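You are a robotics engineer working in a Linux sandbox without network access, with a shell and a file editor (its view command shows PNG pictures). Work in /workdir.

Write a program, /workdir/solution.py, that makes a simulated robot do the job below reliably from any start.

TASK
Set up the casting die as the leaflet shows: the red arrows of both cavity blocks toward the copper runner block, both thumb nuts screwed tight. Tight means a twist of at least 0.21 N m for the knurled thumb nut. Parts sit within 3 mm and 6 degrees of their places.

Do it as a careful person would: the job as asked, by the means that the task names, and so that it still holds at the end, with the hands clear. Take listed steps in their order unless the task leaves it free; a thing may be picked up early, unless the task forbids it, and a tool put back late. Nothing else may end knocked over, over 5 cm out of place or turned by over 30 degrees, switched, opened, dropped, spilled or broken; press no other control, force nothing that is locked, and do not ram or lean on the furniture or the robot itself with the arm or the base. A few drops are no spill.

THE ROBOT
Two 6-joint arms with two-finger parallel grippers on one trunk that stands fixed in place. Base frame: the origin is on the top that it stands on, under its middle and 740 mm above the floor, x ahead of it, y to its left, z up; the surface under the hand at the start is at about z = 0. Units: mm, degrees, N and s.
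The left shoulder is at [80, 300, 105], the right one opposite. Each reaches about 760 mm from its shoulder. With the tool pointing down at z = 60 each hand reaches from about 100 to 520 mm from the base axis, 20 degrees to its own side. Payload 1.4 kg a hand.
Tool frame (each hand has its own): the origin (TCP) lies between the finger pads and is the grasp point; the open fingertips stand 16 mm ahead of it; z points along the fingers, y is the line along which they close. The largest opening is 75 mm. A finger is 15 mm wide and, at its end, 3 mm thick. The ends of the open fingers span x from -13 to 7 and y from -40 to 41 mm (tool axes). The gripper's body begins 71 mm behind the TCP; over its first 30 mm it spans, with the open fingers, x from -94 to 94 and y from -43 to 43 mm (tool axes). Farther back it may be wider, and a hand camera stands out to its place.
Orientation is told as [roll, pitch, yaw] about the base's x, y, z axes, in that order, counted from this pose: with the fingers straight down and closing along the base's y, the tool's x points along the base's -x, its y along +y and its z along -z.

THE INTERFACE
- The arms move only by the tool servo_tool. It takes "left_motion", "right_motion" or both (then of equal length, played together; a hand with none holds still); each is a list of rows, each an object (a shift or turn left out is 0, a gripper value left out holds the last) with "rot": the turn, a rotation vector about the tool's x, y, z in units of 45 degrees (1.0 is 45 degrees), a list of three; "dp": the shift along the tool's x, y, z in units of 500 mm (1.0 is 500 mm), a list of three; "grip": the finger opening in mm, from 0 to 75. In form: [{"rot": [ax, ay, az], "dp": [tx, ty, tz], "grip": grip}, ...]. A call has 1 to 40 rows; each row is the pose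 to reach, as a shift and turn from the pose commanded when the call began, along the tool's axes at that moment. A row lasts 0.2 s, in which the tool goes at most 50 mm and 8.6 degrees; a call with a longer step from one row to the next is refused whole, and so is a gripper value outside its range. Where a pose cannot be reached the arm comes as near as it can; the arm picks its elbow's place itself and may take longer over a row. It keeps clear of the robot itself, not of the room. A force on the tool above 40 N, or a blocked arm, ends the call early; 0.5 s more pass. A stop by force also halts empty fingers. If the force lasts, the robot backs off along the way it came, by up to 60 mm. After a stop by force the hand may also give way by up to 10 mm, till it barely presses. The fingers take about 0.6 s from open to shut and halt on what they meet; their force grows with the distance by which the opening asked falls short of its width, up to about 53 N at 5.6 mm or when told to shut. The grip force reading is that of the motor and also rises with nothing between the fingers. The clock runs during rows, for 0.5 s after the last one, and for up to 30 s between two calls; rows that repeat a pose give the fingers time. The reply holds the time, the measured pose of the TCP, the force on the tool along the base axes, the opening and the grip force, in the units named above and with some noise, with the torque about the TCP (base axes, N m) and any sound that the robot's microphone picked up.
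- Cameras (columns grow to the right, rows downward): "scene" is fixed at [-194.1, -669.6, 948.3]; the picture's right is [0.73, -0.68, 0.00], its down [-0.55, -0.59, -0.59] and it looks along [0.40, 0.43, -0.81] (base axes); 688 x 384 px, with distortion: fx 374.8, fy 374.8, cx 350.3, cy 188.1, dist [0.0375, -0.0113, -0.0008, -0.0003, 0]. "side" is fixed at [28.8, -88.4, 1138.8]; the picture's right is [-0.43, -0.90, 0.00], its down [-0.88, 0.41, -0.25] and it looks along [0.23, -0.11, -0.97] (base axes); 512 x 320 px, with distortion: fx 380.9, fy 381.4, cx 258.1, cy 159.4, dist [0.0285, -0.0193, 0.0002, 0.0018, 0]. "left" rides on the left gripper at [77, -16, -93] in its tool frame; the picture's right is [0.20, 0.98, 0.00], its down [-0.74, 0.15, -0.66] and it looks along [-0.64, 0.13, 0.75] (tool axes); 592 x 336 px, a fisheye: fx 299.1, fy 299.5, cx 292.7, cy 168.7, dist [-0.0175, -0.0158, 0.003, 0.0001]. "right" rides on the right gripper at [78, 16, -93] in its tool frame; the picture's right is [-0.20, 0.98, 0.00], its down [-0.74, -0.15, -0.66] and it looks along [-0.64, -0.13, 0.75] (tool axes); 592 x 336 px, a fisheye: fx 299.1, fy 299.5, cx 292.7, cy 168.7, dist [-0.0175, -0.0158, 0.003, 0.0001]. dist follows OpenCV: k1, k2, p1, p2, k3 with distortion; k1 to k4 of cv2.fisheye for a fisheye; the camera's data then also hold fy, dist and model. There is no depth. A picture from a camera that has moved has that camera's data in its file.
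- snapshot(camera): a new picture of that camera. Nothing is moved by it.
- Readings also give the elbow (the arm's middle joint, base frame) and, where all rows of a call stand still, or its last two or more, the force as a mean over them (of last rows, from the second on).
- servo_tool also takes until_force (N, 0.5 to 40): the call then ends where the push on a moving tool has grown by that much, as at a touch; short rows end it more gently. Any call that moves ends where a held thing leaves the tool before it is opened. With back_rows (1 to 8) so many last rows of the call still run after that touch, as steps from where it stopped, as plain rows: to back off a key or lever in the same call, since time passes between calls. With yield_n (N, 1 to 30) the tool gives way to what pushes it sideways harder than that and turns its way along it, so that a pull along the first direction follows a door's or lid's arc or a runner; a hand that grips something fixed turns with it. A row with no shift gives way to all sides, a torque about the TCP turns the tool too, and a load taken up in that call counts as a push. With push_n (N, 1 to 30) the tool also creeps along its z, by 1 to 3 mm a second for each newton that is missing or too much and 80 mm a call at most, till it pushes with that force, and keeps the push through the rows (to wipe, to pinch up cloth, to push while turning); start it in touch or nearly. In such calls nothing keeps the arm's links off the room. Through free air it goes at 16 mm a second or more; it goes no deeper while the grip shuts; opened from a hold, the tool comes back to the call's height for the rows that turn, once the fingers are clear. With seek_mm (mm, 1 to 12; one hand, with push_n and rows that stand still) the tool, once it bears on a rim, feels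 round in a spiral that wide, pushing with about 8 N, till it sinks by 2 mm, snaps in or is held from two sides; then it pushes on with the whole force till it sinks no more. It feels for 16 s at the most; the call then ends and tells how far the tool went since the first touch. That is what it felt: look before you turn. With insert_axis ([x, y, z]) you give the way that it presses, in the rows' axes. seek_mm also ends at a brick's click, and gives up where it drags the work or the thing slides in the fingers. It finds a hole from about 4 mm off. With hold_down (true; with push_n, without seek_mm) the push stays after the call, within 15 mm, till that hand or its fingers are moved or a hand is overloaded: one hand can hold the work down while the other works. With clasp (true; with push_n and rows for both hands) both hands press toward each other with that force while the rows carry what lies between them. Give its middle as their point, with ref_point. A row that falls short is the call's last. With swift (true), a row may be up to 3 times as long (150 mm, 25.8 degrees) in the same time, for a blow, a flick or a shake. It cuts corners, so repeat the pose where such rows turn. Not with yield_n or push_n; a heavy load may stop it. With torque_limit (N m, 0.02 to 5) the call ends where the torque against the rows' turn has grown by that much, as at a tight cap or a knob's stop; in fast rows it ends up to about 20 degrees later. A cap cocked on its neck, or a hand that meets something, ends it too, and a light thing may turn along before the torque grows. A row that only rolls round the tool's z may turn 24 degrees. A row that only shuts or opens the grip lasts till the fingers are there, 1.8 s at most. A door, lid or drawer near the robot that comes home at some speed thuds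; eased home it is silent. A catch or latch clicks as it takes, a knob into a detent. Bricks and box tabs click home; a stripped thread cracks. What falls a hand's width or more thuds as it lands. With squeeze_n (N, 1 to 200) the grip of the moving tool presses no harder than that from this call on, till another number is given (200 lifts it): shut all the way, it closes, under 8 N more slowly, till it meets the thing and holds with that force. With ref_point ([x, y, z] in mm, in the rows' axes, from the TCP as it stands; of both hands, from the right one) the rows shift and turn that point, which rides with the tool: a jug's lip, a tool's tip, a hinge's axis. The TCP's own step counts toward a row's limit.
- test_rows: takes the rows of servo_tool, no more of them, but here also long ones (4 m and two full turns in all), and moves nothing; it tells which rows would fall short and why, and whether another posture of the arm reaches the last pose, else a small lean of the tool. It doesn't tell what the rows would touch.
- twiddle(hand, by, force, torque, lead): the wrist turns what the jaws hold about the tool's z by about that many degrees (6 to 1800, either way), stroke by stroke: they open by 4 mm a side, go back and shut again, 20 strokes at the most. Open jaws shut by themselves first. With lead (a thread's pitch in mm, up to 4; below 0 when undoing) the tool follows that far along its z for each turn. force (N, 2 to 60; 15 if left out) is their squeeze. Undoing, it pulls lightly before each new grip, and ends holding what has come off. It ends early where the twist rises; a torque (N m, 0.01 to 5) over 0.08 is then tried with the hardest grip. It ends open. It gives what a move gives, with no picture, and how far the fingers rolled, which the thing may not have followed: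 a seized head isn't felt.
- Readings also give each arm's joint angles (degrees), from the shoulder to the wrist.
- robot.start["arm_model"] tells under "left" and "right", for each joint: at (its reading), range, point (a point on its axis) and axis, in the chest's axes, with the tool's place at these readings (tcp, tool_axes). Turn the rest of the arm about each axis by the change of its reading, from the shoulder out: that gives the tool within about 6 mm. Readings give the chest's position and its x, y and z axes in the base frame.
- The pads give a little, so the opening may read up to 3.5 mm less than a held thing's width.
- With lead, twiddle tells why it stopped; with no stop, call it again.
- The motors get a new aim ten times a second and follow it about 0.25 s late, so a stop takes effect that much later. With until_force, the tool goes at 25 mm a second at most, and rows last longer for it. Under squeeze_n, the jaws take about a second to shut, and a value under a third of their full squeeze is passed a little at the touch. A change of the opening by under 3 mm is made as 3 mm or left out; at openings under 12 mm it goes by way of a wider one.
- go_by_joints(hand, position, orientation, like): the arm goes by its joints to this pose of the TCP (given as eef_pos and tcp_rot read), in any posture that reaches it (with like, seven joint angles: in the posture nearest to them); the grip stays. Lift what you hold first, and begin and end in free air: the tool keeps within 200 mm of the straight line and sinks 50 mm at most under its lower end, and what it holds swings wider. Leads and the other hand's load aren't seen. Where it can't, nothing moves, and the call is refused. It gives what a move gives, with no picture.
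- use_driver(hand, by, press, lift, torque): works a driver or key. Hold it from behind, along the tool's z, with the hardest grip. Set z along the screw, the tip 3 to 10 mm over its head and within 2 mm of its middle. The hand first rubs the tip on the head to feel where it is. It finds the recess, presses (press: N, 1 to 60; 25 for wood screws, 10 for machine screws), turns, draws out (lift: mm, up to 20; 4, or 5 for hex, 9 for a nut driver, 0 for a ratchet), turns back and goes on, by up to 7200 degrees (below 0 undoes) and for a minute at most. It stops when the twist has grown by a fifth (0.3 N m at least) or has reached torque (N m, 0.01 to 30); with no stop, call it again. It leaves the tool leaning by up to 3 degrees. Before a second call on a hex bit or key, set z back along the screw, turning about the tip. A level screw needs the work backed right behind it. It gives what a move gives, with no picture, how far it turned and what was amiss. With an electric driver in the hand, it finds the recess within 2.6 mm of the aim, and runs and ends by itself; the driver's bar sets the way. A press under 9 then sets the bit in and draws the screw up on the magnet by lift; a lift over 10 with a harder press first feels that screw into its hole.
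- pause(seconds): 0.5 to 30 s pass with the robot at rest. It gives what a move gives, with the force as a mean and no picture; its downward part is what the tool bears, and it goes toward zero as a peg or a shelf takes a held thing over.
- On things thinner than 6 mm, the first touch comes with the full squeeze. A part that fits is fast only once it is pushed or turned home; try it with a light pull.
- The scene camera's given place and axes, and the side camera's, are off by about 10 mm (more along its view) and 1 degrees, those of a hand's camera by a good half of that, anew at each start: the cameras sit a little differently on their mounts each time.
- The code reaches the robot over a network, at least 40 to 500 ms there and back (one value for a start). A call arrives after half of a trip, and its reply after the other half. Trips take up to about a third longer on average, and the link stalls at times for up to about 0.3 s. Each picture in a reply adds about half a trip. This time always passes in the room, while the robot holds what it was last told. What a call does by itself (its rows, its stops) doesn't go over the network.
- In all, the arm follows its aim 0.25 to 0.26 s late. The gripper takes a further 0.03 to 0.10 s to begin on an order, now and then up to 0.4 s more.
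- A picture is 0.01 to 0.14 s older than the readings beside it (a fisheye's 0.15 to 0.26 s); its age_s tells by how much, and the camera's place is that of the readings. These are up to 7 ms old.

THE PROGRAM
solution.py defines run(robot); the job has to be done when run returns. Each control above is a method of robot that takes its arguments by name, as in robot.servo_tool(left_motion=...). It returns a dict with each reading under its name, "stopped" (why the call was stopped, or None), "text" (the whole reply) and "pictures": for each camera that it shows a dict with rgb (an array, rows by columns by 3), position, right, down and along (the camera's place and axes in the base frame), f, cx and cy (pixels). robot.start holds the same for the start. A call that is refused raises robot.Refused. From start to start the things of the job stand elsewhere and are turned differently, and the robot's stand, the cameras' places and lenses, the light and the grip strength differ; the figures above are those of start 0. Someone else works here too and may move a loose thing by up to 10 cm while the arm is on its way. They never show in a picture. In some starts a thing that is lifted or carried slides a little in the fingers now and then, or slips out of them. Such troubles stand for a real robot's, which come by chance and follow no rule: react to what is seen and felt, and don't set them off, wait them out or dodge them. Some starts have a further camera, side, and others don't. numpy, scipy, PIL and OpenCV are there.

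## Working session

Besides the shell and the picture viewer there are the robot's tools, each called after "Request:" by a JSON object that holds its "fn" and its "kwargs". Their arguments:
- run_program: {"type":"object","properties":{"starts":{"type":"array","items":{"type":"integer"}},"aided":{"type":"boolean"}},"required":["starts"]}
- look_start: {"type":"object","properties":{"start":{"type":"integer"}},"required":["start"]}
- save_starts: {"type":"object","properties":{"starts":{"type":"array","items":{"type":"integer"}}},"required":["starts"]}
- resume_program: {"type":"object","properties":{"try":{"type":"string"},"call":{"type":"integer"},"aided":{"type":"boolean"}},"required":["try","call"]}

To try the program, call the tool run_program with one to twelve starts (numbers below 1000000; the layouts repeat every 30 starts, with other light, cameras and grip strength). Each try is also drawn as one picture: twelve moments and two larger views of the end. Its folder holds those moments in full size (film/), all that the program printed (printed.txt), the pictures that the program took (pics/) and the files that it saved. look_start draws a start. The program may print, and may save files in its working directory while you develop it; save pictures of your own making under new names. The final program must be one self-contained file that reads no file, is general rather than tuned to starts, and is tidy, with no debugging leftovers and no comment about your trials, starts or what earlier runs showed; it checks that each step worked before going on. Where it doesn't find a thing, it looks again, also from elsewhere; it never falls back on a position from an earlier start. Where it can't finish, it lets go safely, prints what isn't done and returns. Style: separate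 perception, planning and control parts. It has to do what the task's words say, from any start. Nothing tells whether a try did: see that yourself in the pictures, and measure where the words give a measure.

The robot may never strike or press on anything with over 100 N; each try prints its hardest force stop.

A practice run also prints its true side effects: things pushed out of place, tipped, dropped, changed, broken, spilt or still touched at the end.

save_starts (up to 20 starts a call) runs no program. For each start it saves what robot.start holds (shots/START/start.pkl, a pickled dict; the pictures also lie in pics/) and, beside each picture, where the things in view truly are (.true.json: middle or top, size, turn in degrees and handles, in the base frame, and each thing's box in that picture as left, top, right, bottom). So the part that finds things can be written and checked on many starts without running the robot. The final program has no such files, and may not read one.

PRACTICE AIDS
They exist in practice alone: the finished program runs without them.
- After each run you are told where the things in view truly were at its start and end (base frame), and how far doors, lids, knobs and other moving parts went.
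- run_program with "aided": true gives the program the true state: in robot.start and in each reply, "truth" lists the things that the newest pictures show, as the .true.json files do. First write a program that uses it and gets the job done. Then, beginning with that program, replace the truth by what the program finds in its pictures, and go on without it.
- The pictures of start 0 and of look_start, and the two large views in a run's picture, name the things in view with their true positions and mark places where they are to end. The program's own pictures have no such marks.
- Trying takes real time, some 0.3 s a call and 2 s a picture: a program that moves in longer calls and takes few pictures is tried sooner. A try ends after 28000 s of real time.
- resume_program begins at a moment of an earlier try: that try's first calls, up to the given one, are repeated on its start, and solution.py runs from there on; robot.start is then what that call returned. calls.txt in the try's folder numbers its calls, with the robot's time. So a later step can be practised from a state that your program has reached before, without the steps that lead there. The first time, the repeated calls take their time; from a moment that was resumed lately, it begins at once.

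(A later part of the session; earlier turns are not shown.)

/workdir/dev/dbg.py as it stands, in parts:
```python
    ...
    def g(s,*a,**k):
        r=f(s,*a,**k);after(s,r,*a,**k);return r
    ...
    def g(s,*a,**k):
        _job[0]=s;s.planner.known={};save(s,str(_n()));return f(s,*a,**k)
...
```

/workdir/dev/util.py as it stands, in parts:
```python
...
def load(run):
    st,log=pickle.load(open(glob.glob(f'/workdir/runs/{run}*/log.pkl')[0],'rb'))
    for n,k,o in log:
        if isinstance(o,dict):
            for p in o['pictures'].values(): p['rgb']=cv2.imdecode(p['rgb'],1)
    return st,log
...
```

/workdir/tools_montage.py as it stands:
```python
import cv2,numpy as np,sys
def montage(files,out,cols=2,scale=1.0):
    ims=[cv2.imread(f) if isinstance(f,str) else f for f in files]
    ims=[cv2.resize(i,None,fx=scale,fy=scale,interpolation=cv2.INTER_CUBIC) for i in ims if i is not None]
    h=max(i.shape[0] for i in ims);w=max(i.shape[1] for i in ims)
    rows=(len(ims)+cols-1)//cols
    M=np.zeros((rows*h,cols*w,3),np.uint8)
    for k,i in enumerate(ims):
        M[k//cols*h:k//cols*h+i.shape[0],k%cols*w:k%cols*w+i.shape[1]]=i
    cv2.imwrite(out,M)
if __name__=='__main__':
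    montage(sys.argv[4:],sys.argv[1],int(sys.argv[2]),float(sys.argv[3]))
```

```bash
cd /workdir; cat src/68_scout.py src/70_job.py; cat t102.py t100.py t86.py t90.py; cat dev/replay.py
```

```text
# ======================================================================================
# Control: looking round
# ======================================================================================

# Poses to look from, the inner ones first: bearing (outward), radius, height, roll (outward), pitch.
VIEWS = [(-10, 220, 150, 0, 0), (-30, 330, 190, 0, -15), (-30, 200, 145, -60, 0), (-70, 200, 145, -40, 0),
         (0, 200, 145, -110, 0), (0, 200, 145, -60, 0), (0, 200, 145, 110, 0), (15, 200, 145, 60, 0),
         (35, 330, 190, 0, -15), (60, 290, 145, -110, 0), (90, 290, 145, -110, 0), (60, 330, 190, 0, -15),
         (75, 200, 145, 60, 0)]
MORE_VIEWS = [(bearing, radius, 135, roll, pitch) for bearing in (-55, -20, 15, 50, 85)
              for radius, roll, pitch in ((240, 30, 0), (420, -20, -20))]
PARKINGS = [(bearing, 170, 150, 0, 0) for bearing in (45, 30, 15, 0)]


class Scout:
    """Moves the hands' cameras about to find things, and keeps the idle arm out of the way."""

    def __init__(self, hands, world, eyes, bench):
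        self.hands, self.world, self.eyes, self.bench = hands, world, eyes, bench
        self.parked = {side: self.posture(side, PARKINGS[-1]) for side in SIDES}

    def posture(self, side, view):
        bearing, radius, height, roll, pitch = view
        chain, outward = self.world.chains[side], 1 if side == "left" else -1
        return chain.solve(chain.polar(bearing * outward, radius, height, roll * outward, pitch))

    def park(self, side):
        if np.abs(self.hands[side].arm.goal - self.parked[side]).max() > 1:
            self.hands[side].fly(self.parked[side])

    def hand(self, side):
        """A hand to work with, once the other one is parked."""
        self.park(opposite(side))
        return self.hands[side]

    def hampering(self, side, joints, gap):
        """What the robot's guard costs at a posture with the fingers this far open and the other arm parked."""
        arm = self.hands[side].arm
        cost = arm.known_hampering(joints, gap)
        if cost is None:
            self.hand(side).open_to(gap)
            cost = arm.hampering(joints)
        return cost

    def survey(self):
        """Looks over the whole bench. Close looks at the die tell each arm's errors; then small things are placed."""
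        pictures = self.sweep()
        self.eyes.take_landmarks(pictures, LANDMARKS)
        self.chart(pictures)
        places = [self.world.pose(body)[:3, 3] for kind in LANDMARKS for body in self.world.of_kind(kind)]
        close = [picture for side in SIDES for place in places[:1] for picture in self.look_round(place, side)]
        self.eyes.take_landmarks(close, LANDMARKS)
        for side in SIDES:
            self.eyes.calibrate(side, close + pictures)
        self.world.loosen(4)
        self.read(close + pictures)
        self.chart(close + pictures)
        self.search(LANDMARKS + LOOSE + (PILLAR,))

    def sweep(self):
        """Pictures from all round with both hands, keeping to where the bench has been seen to reach."""
        pictures = []
        for side, hand in self.hands.items():
            hand.arm.jump(self.parked[side])
            hand.sync()
        for side, hand in self.hands.items():
            for view in VIEWS:
                joints = self.posture(side, view)
                if Space(self.world, self.bench, side).room_along([hand.arm.goal, joints, joints], OPEN, None, 15) > 15:
                    hand.check(hand.arm.travel([joints]))
                    pictures.append(hand.picture())
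                    self.bench.take(pictures[-1], self.eyes)
            self.park(side)
        return pictures

    def chart(self, pictures):
        """Maps the bench afresh and chooses where the arms wait."""
        self.bench.forget()
        for picture in pictures:
            self.eyes.enter(picture)
            self.bench.take(picture, self.eyes)
        self.bench.find_clutter(self.world)
        self.sync()
        for side in SIDES:
            space = Space(self.world, self.bench, side)
            postures = (self.posture(side, view) for view in PARKINGS)
            self.parked[side] = max(postures, key=lambda joints: space.room(joints, OPEN)[0])

    def sync(self):
        for hand in self.hands.values():
            hand.sync()

    def follow(self, pictures, bodies=None):
        for picture in pictures:
            self.eyes.enter(picture)
            picture.shown = self.eyes.follow(picture, self.world.bodies if bodies is None else bodies)
        self.sync()

    def read(self, pictures, strays=(), near=None, fallen=False):
        """Finds in these pictures what is missing, and returns it. The kinds `strays` may lie in any way."""
        world, eyes = self.world, self.eyes
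        self.follow(pictures)
        known = list(world.bodies)
        eyes.take_landmarks(pictures, world.missing(LANDMARKS))
        eyes.take_pillars(pictures)
        for kind in world.missing(strays) if fallen else []:
            eyes.take_stray(pictures, kind, near)
        eyes.take_loose(pictures, world.missing(LOOSE))
        for kind in world.missing(strays) if not fallen else []:
            eyes.take_stray(pictures, kind, near)
        found = [body for body in world.bodies if body not in known]
        self.follow(pictures, found)
        return found

    def visit(self, side, postures):
        """The pictures from those of these postures that can be reached."""
        pictures, hand = [], self.hand(side)
        for joints in postures:
            if joints is not None and min(Space(self.world, self.bench, side).room(joints, OPEN)) > 15:
                corners = not self.hampering(side, joints, OPEN) and hand.way_to(joints, OPEN)
                if corners:
                    hand.fly(joints, OPEN, corners)
                    pictures.append(hand.picture())
        return pictures

    def look_round(self, point, side=None):
        """Pictures of a place from three sides."""
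        side = side or min(SIDES, key=lambda side: abs(self.world.chains[side].radius(point) - 280))
        chain, space = self.world.chains[side], Space(self.world, self.bench, side, parked=self.parked)

        def posture(roll):
            for back, height, share, pitch in itertools.product((0, 70, 150), (115, 150), (1, 0.4), (0, -20)):
                radius = max(chain.radius(point) - back, 190)
                joints = chain.solve(chain.polar(chain.bearing(point), radius, height, roll * share, pitch))
                if joints is not None and min(space.room(joints, OPEN)) > 15:
                    return joints
            return None

        return self.visit(side, [posture(roll) for roll in (-75, 0, 75)])

    def search(self, kinds, near=None, fallen=False):
        """Looks for the missing things of these kinds: where one was lost, at the plate, then all over the bench."""
        world, places = self.world, [] if near is None else [near]
        places += [world.middle(plate) for plate in world.of_kind(PLATE) if not plate.fitted]
        for place in places:
            if world.missing(kinds):
                self.read(self.look_round(place), kinds, place, fallen)
        sides = sorted(SIDES, key=lambda side: world.chains[side].radius(places[0]) if places else 0)
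        for views, side in itertools.product((MORE_VIEWS, VIEWS), sides):
            if world.missing(kinds):
                pictures = self.visit(side, [self.posture(side, view) for view in views])
                for body in self.read(pictures, kinds, None, fallen):
                    self.look_closer(body, fallen)

    def look_closer(self, body, fallen):
        """Finds a loose body afresh from near by, where it shows better how it lies."""
        place = self.world.middle(body)
        pictures = self.look_round(place) if body.kind in LOOSE or toppled(self.world.pose(body)) else []
        if len(pictures) > 1:
            self.world.lose(body)
            self.read(pictures, [body.kind], place, fallen)

    def refind(self, body):
        """Looks for a body that is no longer followed.

        If it turns up just where it was, it is hard to see. If that goes on, what is there may be something else.
        """
        place, known = apply(body.origin, body.kind.middle), list(self.world.bodies)
        fallen = body.handled or body.trust > 1
        if body.trust > 1.3:
            with self.eyes.doubting(place):
                self.search([body.kind], place, fallen)
        self.search([body.kind], place, fallen)
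        for found in (found for found in self.world.of_kind(body.kind) if found not in known):
            found.handled = body.handled
            if length(self.world.middle(found) - place) < 6:
                found.trust = min(body.trust * 1.25, 1.6)
# ======================================================================================
# The job
# ======================================================================================

MOST_TROUBLES = 7    # in one step
MOST_MOVES = 16      # in one step, from one trouble to the next


class Job:
    def __init__(self, robot):
        arms = {side: Arm(robot, side) for side in SIDES}
        first = robot.start["pictures"]
        mounts = {side: inverse(arm.reading) @ camera_pose(first[side]) for side, arm in arms.items()}
        self.world = World({side: arm.chain for side, arm in arms.items()}, mounts)
        eyes, bench = Eyes(self.world), Bench()
        self.hands = {side: Hand(arm, self.world, eyes, bench) for side, arm in arms.items()}
        self.scout = Scout(self.hands, self.world, eyes, bench)
        self.planner = Planner(self.world, bench, self.scout.parked, self.scout.hampering)
        self.nuts = {}
        for side, arm in arms.items():
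            eyes.find_fingers(Picture(first[side], side, (arm.joints, np.zeros(6)), arm.gap))

    def do(self):
        self.scout.survey()
        self.work()

    def work(self):
        for seats in self.world.steps:
            self.persist(self.fill, seats)
        first, second = self.world.steps[-1]
        for seat, action in ((second, Screwing.snug), (first, Screwing.snug), (first, Screwing.tighten),
                             (second, Screwing.tighten), (first, Screwing.tighten)):
            self.persist(self.screw, seat, action)

    def persist(self, action, *arguments):
        """Does a step; after a trouble it puts things in order and goes on."""
        trouble, patience = None, MOST_TROUBLES
        while patience > 0:
            try:
                if trouble:
                    self.recover(trouble)
                return action(*arguments)
            except Stuck:
                raise
            except Trouble as caught:
                print(f"Trouble: {caught}")
                trouble, patience = caught, patience - caught.gravity
        raise trouble

    def recover(self, trouble):
        if trouble.lost in self.world.bodies:
            self.world.lose(trouble.lost)
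        if self.world.die:
            self.world.shake(self.world.die, 5 * JOSTLED)
        self.free_hands()
        if trouble.lost:
            self.scout.refind(trouble.lost)

    def free_hands(self):
        """Draws the hands up out of the work and sets down what they hold."""
        for hand in self.hands.values():
            hand.back_off()
        for side, hand in self.hands.items():
            if hand.load:
                self.put_down(self.planner.set_down(hand.load, side, hand.taken_from))

    def put_down(self, move):
        if not self.scout.hand(move.side).put_down(move):
            self.world.lose(move.body)
            self.scout.refind(move.body)

    def loose(self, kind):
        """The bodies of a kind that are not fitted yet; they are looked for if there are none."""
        if all(body.fitted for body in self.world.of_kind(kind)):
            self.scout.search([kind])
        bodies = [body for body in self.world.of_kind(kind) if not body.fitted]
        if not bodies:
            raise Stuck(f"no {kind.name} is found")
        return bodies

    def fill(self, seats):
        """Fills the seats of one step of the leaflet."""
        self.loose(BOLSTER)
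        for _ in range(MOST_MOVES):
            free = [seat for seat in seats if not seat.body]
            if not free:
                return
            self.leave_nuts()
            bodies = self.loose(free[0].kind)
            dropped_in = [pair for pair in itertools.product(bodies, free) if self.world.sits_in(*pair)]
            if dropped_in and free[0].kind is not NUT:
                self.world.fit(*dropped_in[0])
            else:
                on_the_die = [body for body in bodies if self.world.bottom(body) > 8]
                self.try_move(self.planner.next_move(on_the_die or bodies, free), seats)
        raise Stuck(f"the {seats[0].kind.name} doesn't get to its place")

    def try_move(self, move, seats):
        """Carries a move out; if that fails, the planner learns to avoid its postures."""
        start, end = move.postures
        try:
            self.carry_out(move, seats)
        except Trouble as trouble:
            held = move.body.parent == move.side
            if isinstance(trouble, Barred):
                self.planner.note(move.side, end if held else start, np.inf)
            elif not trouble.lost:
                missed_again = not held and self.planner.noted(move.side, start)
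                self.planner.note(move.side, start, np.inf if missed_again else 2.0)
                self.planner.note(move.side, end, 2.0)
            raise

    def carry_out(self, move, seats):
        hand = self.scout.hand(move.side)
        hand.take(move)
        for seat in seats:
            if seat.body is move.body:
                seat.body, move.body.fitted = None, False
        if not move.seat:
            return self.put_down(move)
        fitting = Fitting(hand, move)
        fitting.insert()
        if move.body.kind is NUT:
            fitting.let_go()
            self.nuts[move.seat] = Screwing(hand, move.seat)
            self.persist(self.screw, move.seat, Screwing.run_down)
        elif not fitting.leave():
            self.confirm(move.seat)

    def confirm(self, seat):
        """Looks at a seat from other sides; a part that isn't seen there counts as lost."""
        body = seat.body
        pictures = self.scout.look_round(self.world.pose(body)[:3, 3])
        self.scout.follow(pictures)
        verdicts = [picture.shown[body] for picture in pictures if body in picture.shown]
        if verdicts and not any(verdicts):
            seat.body = None
            raise Trouble(f"the {body.kind.name} isn't in its seat", body)

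    def screw(self, seat, action):
        screwing = self.nuts[seat]
        if not screwing.at_nut:
            self.leave_nuts()
            self.scout.hand(screwing.hand.side)
            screwing.reach()
        action(screwing)

    def leave_nuts(self):
        for screwing in self.nuts.values():
            screwing.leave()

    def undone(self):
        left = [f"{seat.kind.name} not in place" for seats in self.world.steps for seat in seats if not seat.body]
        tight = sum(screwing.twist >= TIGHT for screwing in self.nuts.values())
        return left + ["thumb nut not tight"] * (NUT.count - tight)

    def withdraw(self):
        self.free_hands()
        for side in SIDES:
            self.scout.park(side)


def run(robot):
    job = Job(robot)
    for action in (job.do, job.withdraw):
        try:
            action()
        except Trouble as trouble:
            print(f"Stopped: {trouble}")
    if job.undone():
        print("Not done: " + ", ".join(job.undone()))
    else:
        twists = " and ".join(f"{screwing.twist:.2f}" for screwing in job.nuts.values())
        print(f"The die is set up; the nuts took {twists} N m.")
from dev.replay import *
np.set_printoptions(precision=0,suppress=True,linewidth=250)
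run,ck=sys.argv[1:3];r,job=at(run,ck);job=job[0] if isinstance(job,tuple) else job
B=job.scout.bench;W=job.world
print(B.ahead,B.right,B.left)
im=np.zeros(B.wood.shape+(3,),np.uint8);im[B.wood]=(60,110,150);im[B.other&~B.wood]=(90,90,90);m=B.heights>0;im[m]=np.stack([B.heights[m]*.75,B.heights[m]*.75,np.full(m.sum(),255)],1)
im=cv2.resize(im[::-1,::-1],None,fx=7,fy=7,interpolation=cv2.INTER_NEAREST)
def px(p): return int((B.ys[-1]-p[1])/10*7+3),int((B.xs[-1]-p[0])/10*7+3)
for y in range(-1000,1001,100): cv2.putText(im,str(y),(px((0,y))[0]-12,12),0,.4,(0,255,0));cv2.line(im,px((840,y)),px((800,y)),(0,255,0))
for x in range(0,801,100): cv2.putText(im,str(x),(0,px((x,0))[1]),0,.4,(0,255,0))
if len(sys.argv)>3:
    n=int(sys.argv[3]);name,kw,o=r.log[n-1-r.first];s='left' if 'left_motion' in kw else 'right'
    j=np.array(o[s+'_joint angles'])[MOVING_JOINTS];T=W.true_forward(s,j)[0];P=apply(T,hand_shape(40).probes)
    for p in P: cv2.circle(im,px(p),1,(0,255,255),-1)
    print('room',B.room(P),'max y',P[P[:,1].argmax()],'max x',P[P[:,0].argmax()])
ix=(B.xs>=440)&(B.xs<=720);iy=(B.ys>=-260)&(B.ys<=-100)
print(B.ys[iy]);print(np.c_[B.xs[ix],B.heights[ix][:,iy]][::2])
cv2.imwrite('v/f.png',im[:650])
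import sys,glob,cv2,os,numpy as np
from tools_montage import montage
# first and last film frames of runs, side by side
ims=[]
for d in sorted(x for p in sys.argv[1:] for x in glob.glob(f'runs/{p}*')):
    fs=sorted(glob.glob(d+'/film/*.png'))
    if len(fs)<2: continue
    for f in (fs[0],fs[-1]):
        im=cv2.resize(cv2.imread(f),(320,180),interpolation=cv2.INTER_AREA);cv2.putText(im,os.path.basename(d),(3,15),0,.5,(0,255,0),2);ims.append(im)
montage(ims,'v/f.png',6,1)
from dev.replay import *
run=sys.argv[1];pt=np.array(eval(sys.argv[2]),float);ims=[]
for f in shots(run):
    n=int(f.split('look')[-1][:-4])
    try: W,E,p,b=shot(run,n)
    except Exception as e: continue
    c=apply(inverse(W.camera(p.side)[0]),pt)
    if not in_sight(c,420): continue
    u=p.project(c[None])[0]
    if not(40<u[0]<550 and 25<u[1]<310) or p.blind[int(u[1]),int(u[0])]: continue
    r=int(300*70/length(c));im=cv2.getRectSubPix(p.rgb[...,::-1].astype(np.uint8),(2*r,2*r),tuple(map(float,u)));im=cv2.resize(im,(200,200),interpolation=cv2.INTER_CUBIC)
    cv2.putText(im,str(n),(2,14),0,.5,(0,255,0));ims.append(im)
k=np.unique(np.linspace(0,len(ims)-1,21).astype(int));montage([ims[i] for i in k],'v/f.png',7,1)
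import sys,pickle,glob,numpy as np
for a in sys.argv[1:]:
    run,lo,hi,side=a.split(':');d=glob.glob(f'runs/{run}*')[0];st,log=pickle.load(open(d+'/log.pkl','rb'));print('==',run)
    for i in range(int(lo),int(hi)+1):
        n,k,o=log[i-1]
        if n in('test_rows','snapshot'): continue
        print(i,n,len(k.get(side+'_motion',[])),o[side+'_eef_pos'],o[side+'_tcp_rot'],o[side+'_contact_force'],o[side+'_finger_gap'],o[side+'_finger_force'],(o['stopped'] or '')[:50])
import sys,os,glob,pickle,cv2,numpy as np
sys.path.insert(0,'/workdir')
from tools_montage import montage
G={'__name__':'solx'}
import types;M=types.ModuleType('solx');sys.modules['solx']=M;G=M.__dict__
exec(compile(open('/workdir/sol.py').read()+'\n'+open('/workdir/dev/rec.py').read(),'sol','exec'),G)
from solx import *
Body.trust=1.0;Body.handled=False;Eyes.doubted=[]
class End(BaseException): pass
class Fake:
    class Refused(Exception): pass
    def __init__(s,run):
        s.dir=glob.glob(f'/workdir/runs/{run}*')[0];s.start,s.log=pickle.load(open(s.dir+'/log.pkl','rb'));s.i=0;s.stop=10**9
        s.first=int(open(s.dir+'/printed.txt').read().split('calls ')[-1].split()[0])-len(s.log)
    def __getattr__(s,name):
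        def g(**kw):
            if name=='test_rows' and (s.i>=len(s.log) or s.log[s.i][0]!=name): return {'text':'every row is in reach'}
            while name!='test_rows' and s.i<len(s.log) and s.log[s.i][0]=='test_rows': s.i+=1
            if s.i>=min(s.stop-s.first,len(s.log)): raise End()
            n,k,o=s.log[s.i];s.i+=1;assert n==name,(s.i,n,name)
            o=dict(o);o['pictures']={k:{**p,'rgb':cv2.imdecode(p['rgb'],1)} for k,p in o['pictures'].items()};return o
        return g
def _fix(job):
    j=job[0] if isinstance(job,tuple) else job
    if hasattr(j,"steps"): j.world.steps=j.steps
    return job
def at(run,ck):
    r=Fake(run);G['_R'][0]=r;job=_fix(G["restore"](f"{r.dir}/ck_{ck}.pkl"));r.i=r.base-r.first;return r,job
def shots(run):
    """(world state before the look, picture, bodies) saved by dbg"""
    d=glob.glob(f'/workdir/runs/{run}*')[0];return sorted(glob.glob(d+'/ck_look*.pkl'),key=lambda f:int(f.split('look')[-1][:-4]))
def shot(run,n):
    r=Fake(run);G['_R'][0]=r;W,side,posture,gap,bodies=G['restore'](f'{r.dir}/ck_look{n}.pkl')
    p=r.log[n-1-r.first][2]['pictures'][side];p=Picture({**p,'rgb':cv2.imdecode(p['rgb'],1)},side,posture,gap);E=Eyes(W);E.enter(p)
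    return W,E,p,bodies
def show(p,items,scale=4,crop=True,pad=25):
    im=cv2.resize(p.rgb[...,::-1].astype(np.uint8),None,fx=scale,fy=scale,interpolation=cv2.INTER_CUBIC);U=[]
    for shape,view,col,*bl in items:
        px=Edges(p,shape,view,bl[0] if bl else ()).pixels;U.append(px)
        for u in px: cv2.circle(im,tuple(np.round(((u+.5)*scale-.5)*16).astype(int).tolist()),16,col,-1,cv2.LINE_AA,4)
    if crop and len(U[0]):
        lo=((U[0].min(0)-pad).clip(0)*scale).astype(int);hi=((U[0].max(0)+pad)*scale).astype(int);im=im[lo[1]:hi[1],lo[0]:hi[0]]
    return im
def rectify(p,view,z,xr,yr,s=10):
    g=np.stack(np.meshgrid(np.arange(-xr,xr,1/s)+.5/s,np.arange(yr,-yr,-1/s)-.5/s,[z]),-1)[:,:,0]
    im=p.sample(p.rgb,p.project(apply(view,g)),cv2.INTER_CUBIC).clip(0,255).astype(np.uint8)[...,::-1].copy()
    for x in range(-xr//5*5,xr,5):
        for y in range(-yr//5*5,yr,5): cv2.circle(im,(int((x+xr)*s),int((yr-y)*s)),1+(x%10==0 and y%10==0)+(x==0 or y==0),(0,255,0),-1)
    return im
```

```bash
cd /workdir; export OMP_NUM_THREADS=1; ls runs | tail -24; ls runs/053_start263 | grep -v look | tr '\n' ' '; cat t20.py; cat dev/dbg.py; ls shots | tr '\n' ' '; ls shots/23/pics; python3 - <<'E'
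import json,glob
for s in (23,0,10):
    for f in sorted(glob.glob(f'/workdir/shots/{s}/pics/*scene.true.json')):
        d=json.load(open(f))
        print(s, [ (t.get('name'),) for t in (d if isinstance(d,list) else d.get('things',[]))])
E
```

```text
051_start216
051_start217
052_start1012
052_start1013
052_start1014
052_start1015
052_start1016
052_start1017
052_start1018
052_start1019
052_start1020
052_start1021
052_start1022
052_start1023
053_start244
053_start245
053_start246
053_start247
053_start248
053_start249
053_start250
053_start252
053_start255
053_start263
calls.txt ck_1205.pkl ck_1243.pkl ck_1358.pkl ck_1417.pkl ck_1465.pkl ck_1632.pkl ck_1648.pkl ck_1667.pkl ck_1747.pkl ck_1773.pkl ck_1828.pkl ck_1897.pkl ck_2026.pkl ck_2078.pkl ck_2153.pkl ck_222.pkl ck_2345.pkl ck_2421.pkl ck_2574.pkl ck_2714.pkl ck_2832.pkl ck_2960.pkl ck_3039.pkl ck_3060.pkl ck_3116.pkl ck_3159.pkl ck_3341.pkl ck_409.pkl ck_485.pkl ck_711.pkl ck_82.pkl ck_r1352.pkl ck_r1809.pkl ck_r2568.pkl ck_r403.pkl ck_t1350.pkl ck_t1460.pkl ck_t1630.pkl ck_t1643.pkl ck_t1659.pkl ck_t1745.pkl ck_t1770.pkl ck_t2567.pkl ck_t2698.pkl ck_t3056.pkl ck_t3111.pkl ck_t3155.pkl ck_t402.pkl film film.png log.pkl my_1181.png my_1184.png my_1187.png my_1197.png my_1205.png my_1218.png my_1221.png my_1224.png my_1229.png my_1234.png my_1239.png my_1243.png my_1334.png my_1337.png my_1340.png my_1345.png my_1396.png my_1398.png my_1400.png my_1402.png my_1406.png my_1410.png my_1413.png my_1417.png my_1454.png my_1457.png my_1614.png my_1617.png my_1621.png my_1626.png my_1637.png my_1640.png my_1653.png my_1656.png my_1727.png my_1730.png my_1733.png my_1736.png my_1739.png my_1742.png my_1745.png my_1753.png my_1756.png my_1761.png my_1766.png my_1782.png my_1785.png my_1788.png my_179.png my_1791.png my_1800.png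 my_1809.png my_181.png my_184.png my_1868.png my_1871.png my_1874.png my_1882.png my_1886.png my_1888.png my_1890.png my_1893.png my_1897.png my_190.png my_197.png my_1990.png my_1993.png my_1996.png my_200.png my_2003.png my_2011.png my_2020.png my_2026.png my_203.png my_2042.png my_2045.png my_2048.png my_2055.png my_2063.png my_2072.png my_2078.png my_2127.png my_2129.png my_2131.png my_2133.png my_2135.png my_2139.png my_2143.png my_2149.png my_2153.png my_216.png my_222.png my_2316.png my_2319.png my_2322.png my_2331.png my_2335.png my_2341.png my_2345.png my_2394.png my_2397.png my_2400.png my_2405.png my_2409.png my_2411.png my_2417.png my_2421.png my_2555.png my_2557.png my_2559.png my_2561.png my_2563.png my_2580.png my_2582.png my_2584.png my_2586.png my_2591.png my_2596.png my_2598.png my_2600.png my_2607.png my_2611.png my_2613.png my_2615.png my_2622.png my_2626.png my_2628.png my_2630.png my_2637.png my_2641.png my_2643.png my_2650.png my_2654.png my_2656.png my_2663.png my_2667.png my_2674.png my_2678.png my_2685.png my_2689.png my_2691.png my_2698.png my_2706.png my_2714.png my_2800.png my_2803.png my_2806.png my_2814.png my_2819.png my_2828.png my_2832.png my_2907.png my_2910.png my_2913.png my_2916.png my_2919.png my_2922.png my_2925.png my_2934.png my_2942.png my_2954.png my_2960.png my_2998.png my_3001.png my_3004.png my_3007.png my_3015.png my_3020.png my_3022.png my_3027.png my_3047.png my_3050.png my_3054.png my_3078.png my_3081.png my_3087.png my_3093.png my_3099.png my_3105.png my_3111.png my_3122.png my_3125.png my_3131.png my_3137.png my_3143.png my_3149.png my_3155.png my_3320.png my_3323.png my_3326.png my_3333.png my_3341.png my_3355.png my_3358.png my_3361.png my_3364.png my_3373.png my_3377.png my_3382.png my_385.png my_388.png my_391.png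 my_399.png my_451.png my_454.png my_457.png my_469.png my_473.png my_475.png my_481.png my_485.png my_685.png my_687.png my_689.png my_693.png my_698.png my_700.png my_702.png my_707.png my_711.png pics printed.txt solution.py trace.txt from t15 import *
def fake(s):
    st=pickle.load(open(f'shots/{s}/start.pkl','rb'));arms,W=setup(st)
    T={}
    for f in sorted(glob.glob(f'shots/{s}/pics/*true.json')):
        for t in json.load(open(f))['things']: T[(t['name'],tuple(t['centre']))]=t
    for t in T.values():
        k=NAME[t['name']];pose=shift(*t['centre'])@turn(z=t['yaw'])@turn(y=t['tilt'] if t['tilt']>10 else 0)@shift(*-k.middle)
        if k is BOLSTER: pose[2,3]=0
        if k is STAND: pose[2,3]=0
        W.add(k,pose)
    if not W.of_kind(BOLSTER): W.add(BOLSTER,flat(*pickle.load(open('v/bol.pkl','rb'))[s],-90))
    if not W.of_kind(STAND) and len(W.of_kind(PILLAR))==2:
        a,b=sorted((W.pose(x)[:3,3] for x in W.of_kind(PILLAR)),key=lambda p:p[0]);d=(b-a)/length(b-a)
        W.add(STAND,flat(*(a+85*d)[:2],np.arctan2(d[1],d[0])/RAD))
    bo=W.pose(W.of_kind(BOLSTER)[0])[:3,3]
    B=Bench();d=B.cells-bo;B.wood=(abs(d[...,1])<700)&(d[...,0]<435)&(d[...,0]>-395);B.other=~B.wood
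    leaf=(abs(d[...,1])<200)&(d[...,0]>225);B.wood&=~leaf;B.other|=leaf;B.top=B.wood;B.find_clutter(W);B.ahead=bo[0]+435;B.left=bo[1]+700;B.right=bo[1]-700
    parked={}
    for a in arms.values(): W.set_posture(a.side,a.chain.solve(a.chain.polar(0,170,150)),np.zeros(6))
    for s_,a in arms.items():
        ps=[a.chain.solve(a.chain.polar(v[0]*(1 if s_=='left' else -1),170,150)) for v in PARKINGS];sp=Space(W,B,s_)
        parked[s_]=max(ps,key=lambda j:sp.room(j,OPEN)[0])
    for s_ in SIDES: W.set_posture(s_,parked[s_],np.zeros(6))
    return arms,W,B,parked
exec(open('dev/virt.py').read())
def one(s):
    arms,W,B,parked=fake(s);P=Planner(W,B,parked,lambda *a:0.);t=time.process_time()
    o=virtual(W,B,parked,P,leaflet())
    return f"{s} {time.process_time()-t:.0f}s {o}"
if __name__=='__main__':
    from multiprocessing import Pool
    for o in Pool(2).imap(one,map(int,sys.argv[1:])): print(o,flush=True)
def _wrap(cls,name,after):
    f=getattr(cls,name)
    def g(s,*a,**k):
        r=f(s,*a,**k);after(s,r,*a,**k);return r
    setattr(cls,name,g)
def _n(): return _R[0].base+len(_R[0].log)
def _fl(x): return '['+' '.join(f'{v:.1f}' for v in x)+']'
_cur=[None]
def _look(s,r,*b):
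    if b: draw(s,str(_n()),b)
    L(' ',_n(),'look',sum(r.values()),'/',len(r),' '.join(_ms.get(k,'-') for k in b),'MISS' if b and not r.get(b[0]) else '',_fl(_cur[0].offset()) if _cur[0] else '',f'gap {s.arm.gap} w {s.arm.weight:.1f}')
_ms={}
def _m(s,r,p,b): _ms[b]=f'{r.support:.2f}/{r.seen:.2f}' if r else '-'
_wrap(Eyes,'match',_m)
_hl=Hand.look
def _pre(s,*b):
    f=io.BytesIO();_P(f).dump((0,(s.world,s.side,s.arm.posture,s.arm.gap,b)));open(f'ck_look{_n()+1}.pkl','wb').write(_zl.compress(f.getvalue(),1))
    return _hl(s,*b)
import io,re
Hand.look=_pre
_wrap(Hand,'look',_look)
def _ease(s,r,*a,**k):
    if _cur[0] and 'push' in k: L('   ',_n(),'stage',_fl(_cur[0].offset()),_fl(s.arm.reply[s.side+'_contact_force']))
_wrap(Hand,'ease',_ease)
def _init(s,r,*a): _cur[0]=s
_wrap(Fitting,'__init__',_init)
_take=Hand.take
def _t(s,m):
    _cur[0]=None;L(_n(),'TAKE',m.body.kind.name,m.side,'pitch',round(180-tilt_of(m.grasp)),'tilt',round(tilt_of(s.world.pose(m.body))),'ASKEW'*bool(m.askew),'cost',round(m.cost,1),round(m.strain,1),'seat' if m.seat else 'relay',_fl(s.world.pose(m.body)[:3,3]));_take(s,m)
Hand.take=_t
_wrap(Fitting,'attempt',lambda s,r,st:L('  attempt',r,_fl(st[0].lean)))
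def L(*a):
    with open('trace.txt','a') as f: print(*a,file=f)
_job=[None]
def _hook(cls,name):
    f=getattr(cls,name)
    def g(s,*a,**k):
        _job[0]=s;s.planner.known={};save(s,str(_n()));return f(s,*a,**k)
    setattr(cls,name,g)
_hook(Job,'loose')
_rc=Job.recover
def _recover(s,t):
    _cur[0]=None;L(_n(),'TROUBLE',t);print('  at',_n());s.planner.known={};save((s,t),'t'+str(_n()));return _rc(s,t)
Job.recover=_recover
_wrap(Screwing,'turn',lambda s,r,p:L('   ',_n(),'turn',len(p),r and round(r,2),'h',round(s.height,1),s.arm.torque[2],s.arm.squeeze))
_wrap(Screwing,'__init__',lambda *a:_cur.__setitem__(0,None))
_wrap(Screwing,'tighten',lambda s,r:L(_n(),'TIGHT',round(s.twist,2)))
_wrap(Hand,'put_down',lambda s,r,m:L(' ',_n(),'PUT',bool(r),_fl(m.goal[:3,3]),round(tilt_of(m.goal))))
def _found(s,r,p,strays=(),near=None,fallen=False):
    if strays: L(' ',_n(),'READ',len(p),fallen,[(b.kind.name,_fl(s.world.middle(b)),round(tilt_of(s.world.pose(b)))) for b in r])
_wrap(Scout,'read',_found)
_rf=Scout.refind
def _refind(s,b):
    _cur[0]=None;save((_job[0],b),'r'+str(_n()));return _rf(s,b)
Scout.refind=_refind
_call=Arm.call
def _c(s,*a,**k):
    _call(s,*a,**k)
    if s.reply['stopped']: L(' ',_n(),'STOPPED',s.reply['stopped'])
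    m=re.search(r'out of reach.*?\((.*?)\)',s.reply['text'])
    if m: L(' ',_n(),'SHORT',m[1][:90])
    for l in s.reply['text'].split('\n'):
        if re.search('sound|heard|thud|click',l): L(' ',_n(),'SOUND',l[:90])
Arm.call=_c
0 1 10 11 12 13 14 15 16 17 18 19 2 20 21 22 23 24 25 26 27 28 29 3 4 44 5 53 6 7 8 9 000_left.json
000_left.png
000_left.true.json
000_right.json
000_right.png
000_right.true.json
000_scene.json
000_scene.png
000_scene.true.json
000_side.json
000_side.png
000_side.true.json
23 [('copper runner block',), ('cavity block',), ('slot core',), ('cover block',), ('thick washer',), ('cavity block',), ('slot core',), ('cover block',), ('thick washer',), ('guide pillar',), ('guide pillar',), ('clamp plate',), ('sprue bush',), ('pouring cone',), ('knurled thumb nut',), ('knurled thumb nut',)]
0 [('copper runner block',), ('cavity block',), ('slot core',), ('cover block',), ('thick washer',), ('cavity block',), ('slot core',), ('cover block',), ('thick washer',), ('guide pillar',), ('guide pillar',), ('clamp plate',), ('sprue bush',), ('pouring cone',), ('knurled thumb nut',), ('knurled thumb nut',)]
10 [('copper runner block',), ('cavity block',), ('slot core',), ('cover block',), ('thick washer',), ('cavity block',), ('slot core',), ('cover block',), ('thick washer',), ('guide pillar',), ('guide pillar',), ('clamp plate',), ('sprue bush',), ('pouring cone',), ('knurled thumb nut',), ('knurled thumb nut',)]
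```

```bash
cd /workdir; export OMP_NUM_THREADS=1; python3 - <<'E'
import cv2,numpy as np
from tools_montage import montage
ims=[cv2.imread(f'shots/23/pics/000_{c}.png') for c in ('scene','side')]
ims=[cv2.resize(i,(860,int(860*i.shape[0]/i.shape[1])),interpolation=cv2.INTER_CUBIC) for i in ims]
h=max(i.shape[0] for i in ims)
cv2.imwrite('v/g.png',np.hstack([np.pad(i,((0,h-i.shape[0]),(0,0),(0,0))) for i in ims]))
E
python3 t102.py 053_start263 2421 2554
```

```text
667.0499999999993 -700.0 750.0
room 107.61716453524468 max y [ 507. -152.  170.] max x [ 569. -168.  170.]
[-260. -250. -240. -230. -220. -210. -200. -190. -180. -170. -160. -150. -140. -130. -120. -110. -100.]
[[440.   0.   0.   0.   0.   0.   0.   0.   0.   0.   0.   0.   0.   0.   0.   0.   0.   0.]
 [460.   0.   0.   0.   0.   0.   0.   0.   0.   0.   0.   0.   0.   0.  31.  31.  31.  31.]
 [480.   0.   0.   0.   0.   0.   0.   0.   0.   0.   0.   0.   0.   0.  73.  73.  73.  73.]
 [500.   0.   0.   0.   0.   0.   0.   0.   0.   0.   0.   0.   0.   0. 115. 115. 115. 115.]
 [520.   0.   0.   0.   0.   0.   0.   0.   0.   0.   0.   0.   0. 157. 157. 157. 157. 157.]
 [540.   0.   0.   0.   0.   0.   0.   0.   0.   0.   0.   0.   0. 199. 199. 199. 199. 199.]
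 [560.   0.   0.   0.   0.   0.   0.   0.   0.   0.   0.   0.   0. 220. 220. 220. 220. 220.]
 [580.   0.   0.   0.   0.   0.   0.   0.   0.   0.   0.   0.   0. 184. 194. 203. 212. 221.]
 [600.   0.   0.   0.   0.   0.   0.   0.   0.   0.   0.   0.   0. 142. 152. 161. 182. 191.]
 [620.   0.   0.   0.   0.   0.   0.   0.   0.   0.   0.   0.   0. 100. 121. 130. 152. 173.]
 [640.   0.   0.   0.   0.   0.   0.   0.   0.   0.   0.   0.   0.   0.   0.   0.   0.   0.]
 [660.   0.   0.   0.   0.   0.   0.   0.   0.   0.   0.   0.   0.   0.   0.   0.   0.   0.]
 [680.  61.   0.   0.   0.   0.   0.   0.   0.   0.   0.   0.   0.   0.   0.   0.   0.   0.]
 [700.  82.  82.  82.  82.  82.  82.  82.  82.  82.  82.  82.  61.  61.  82. 103. 124. 145.]
 [720. 100. 100. 100. 100. 100. 100. 100. 100. 100. 100. 100.  91.  91. 100. 121. 142. 163.]]
```

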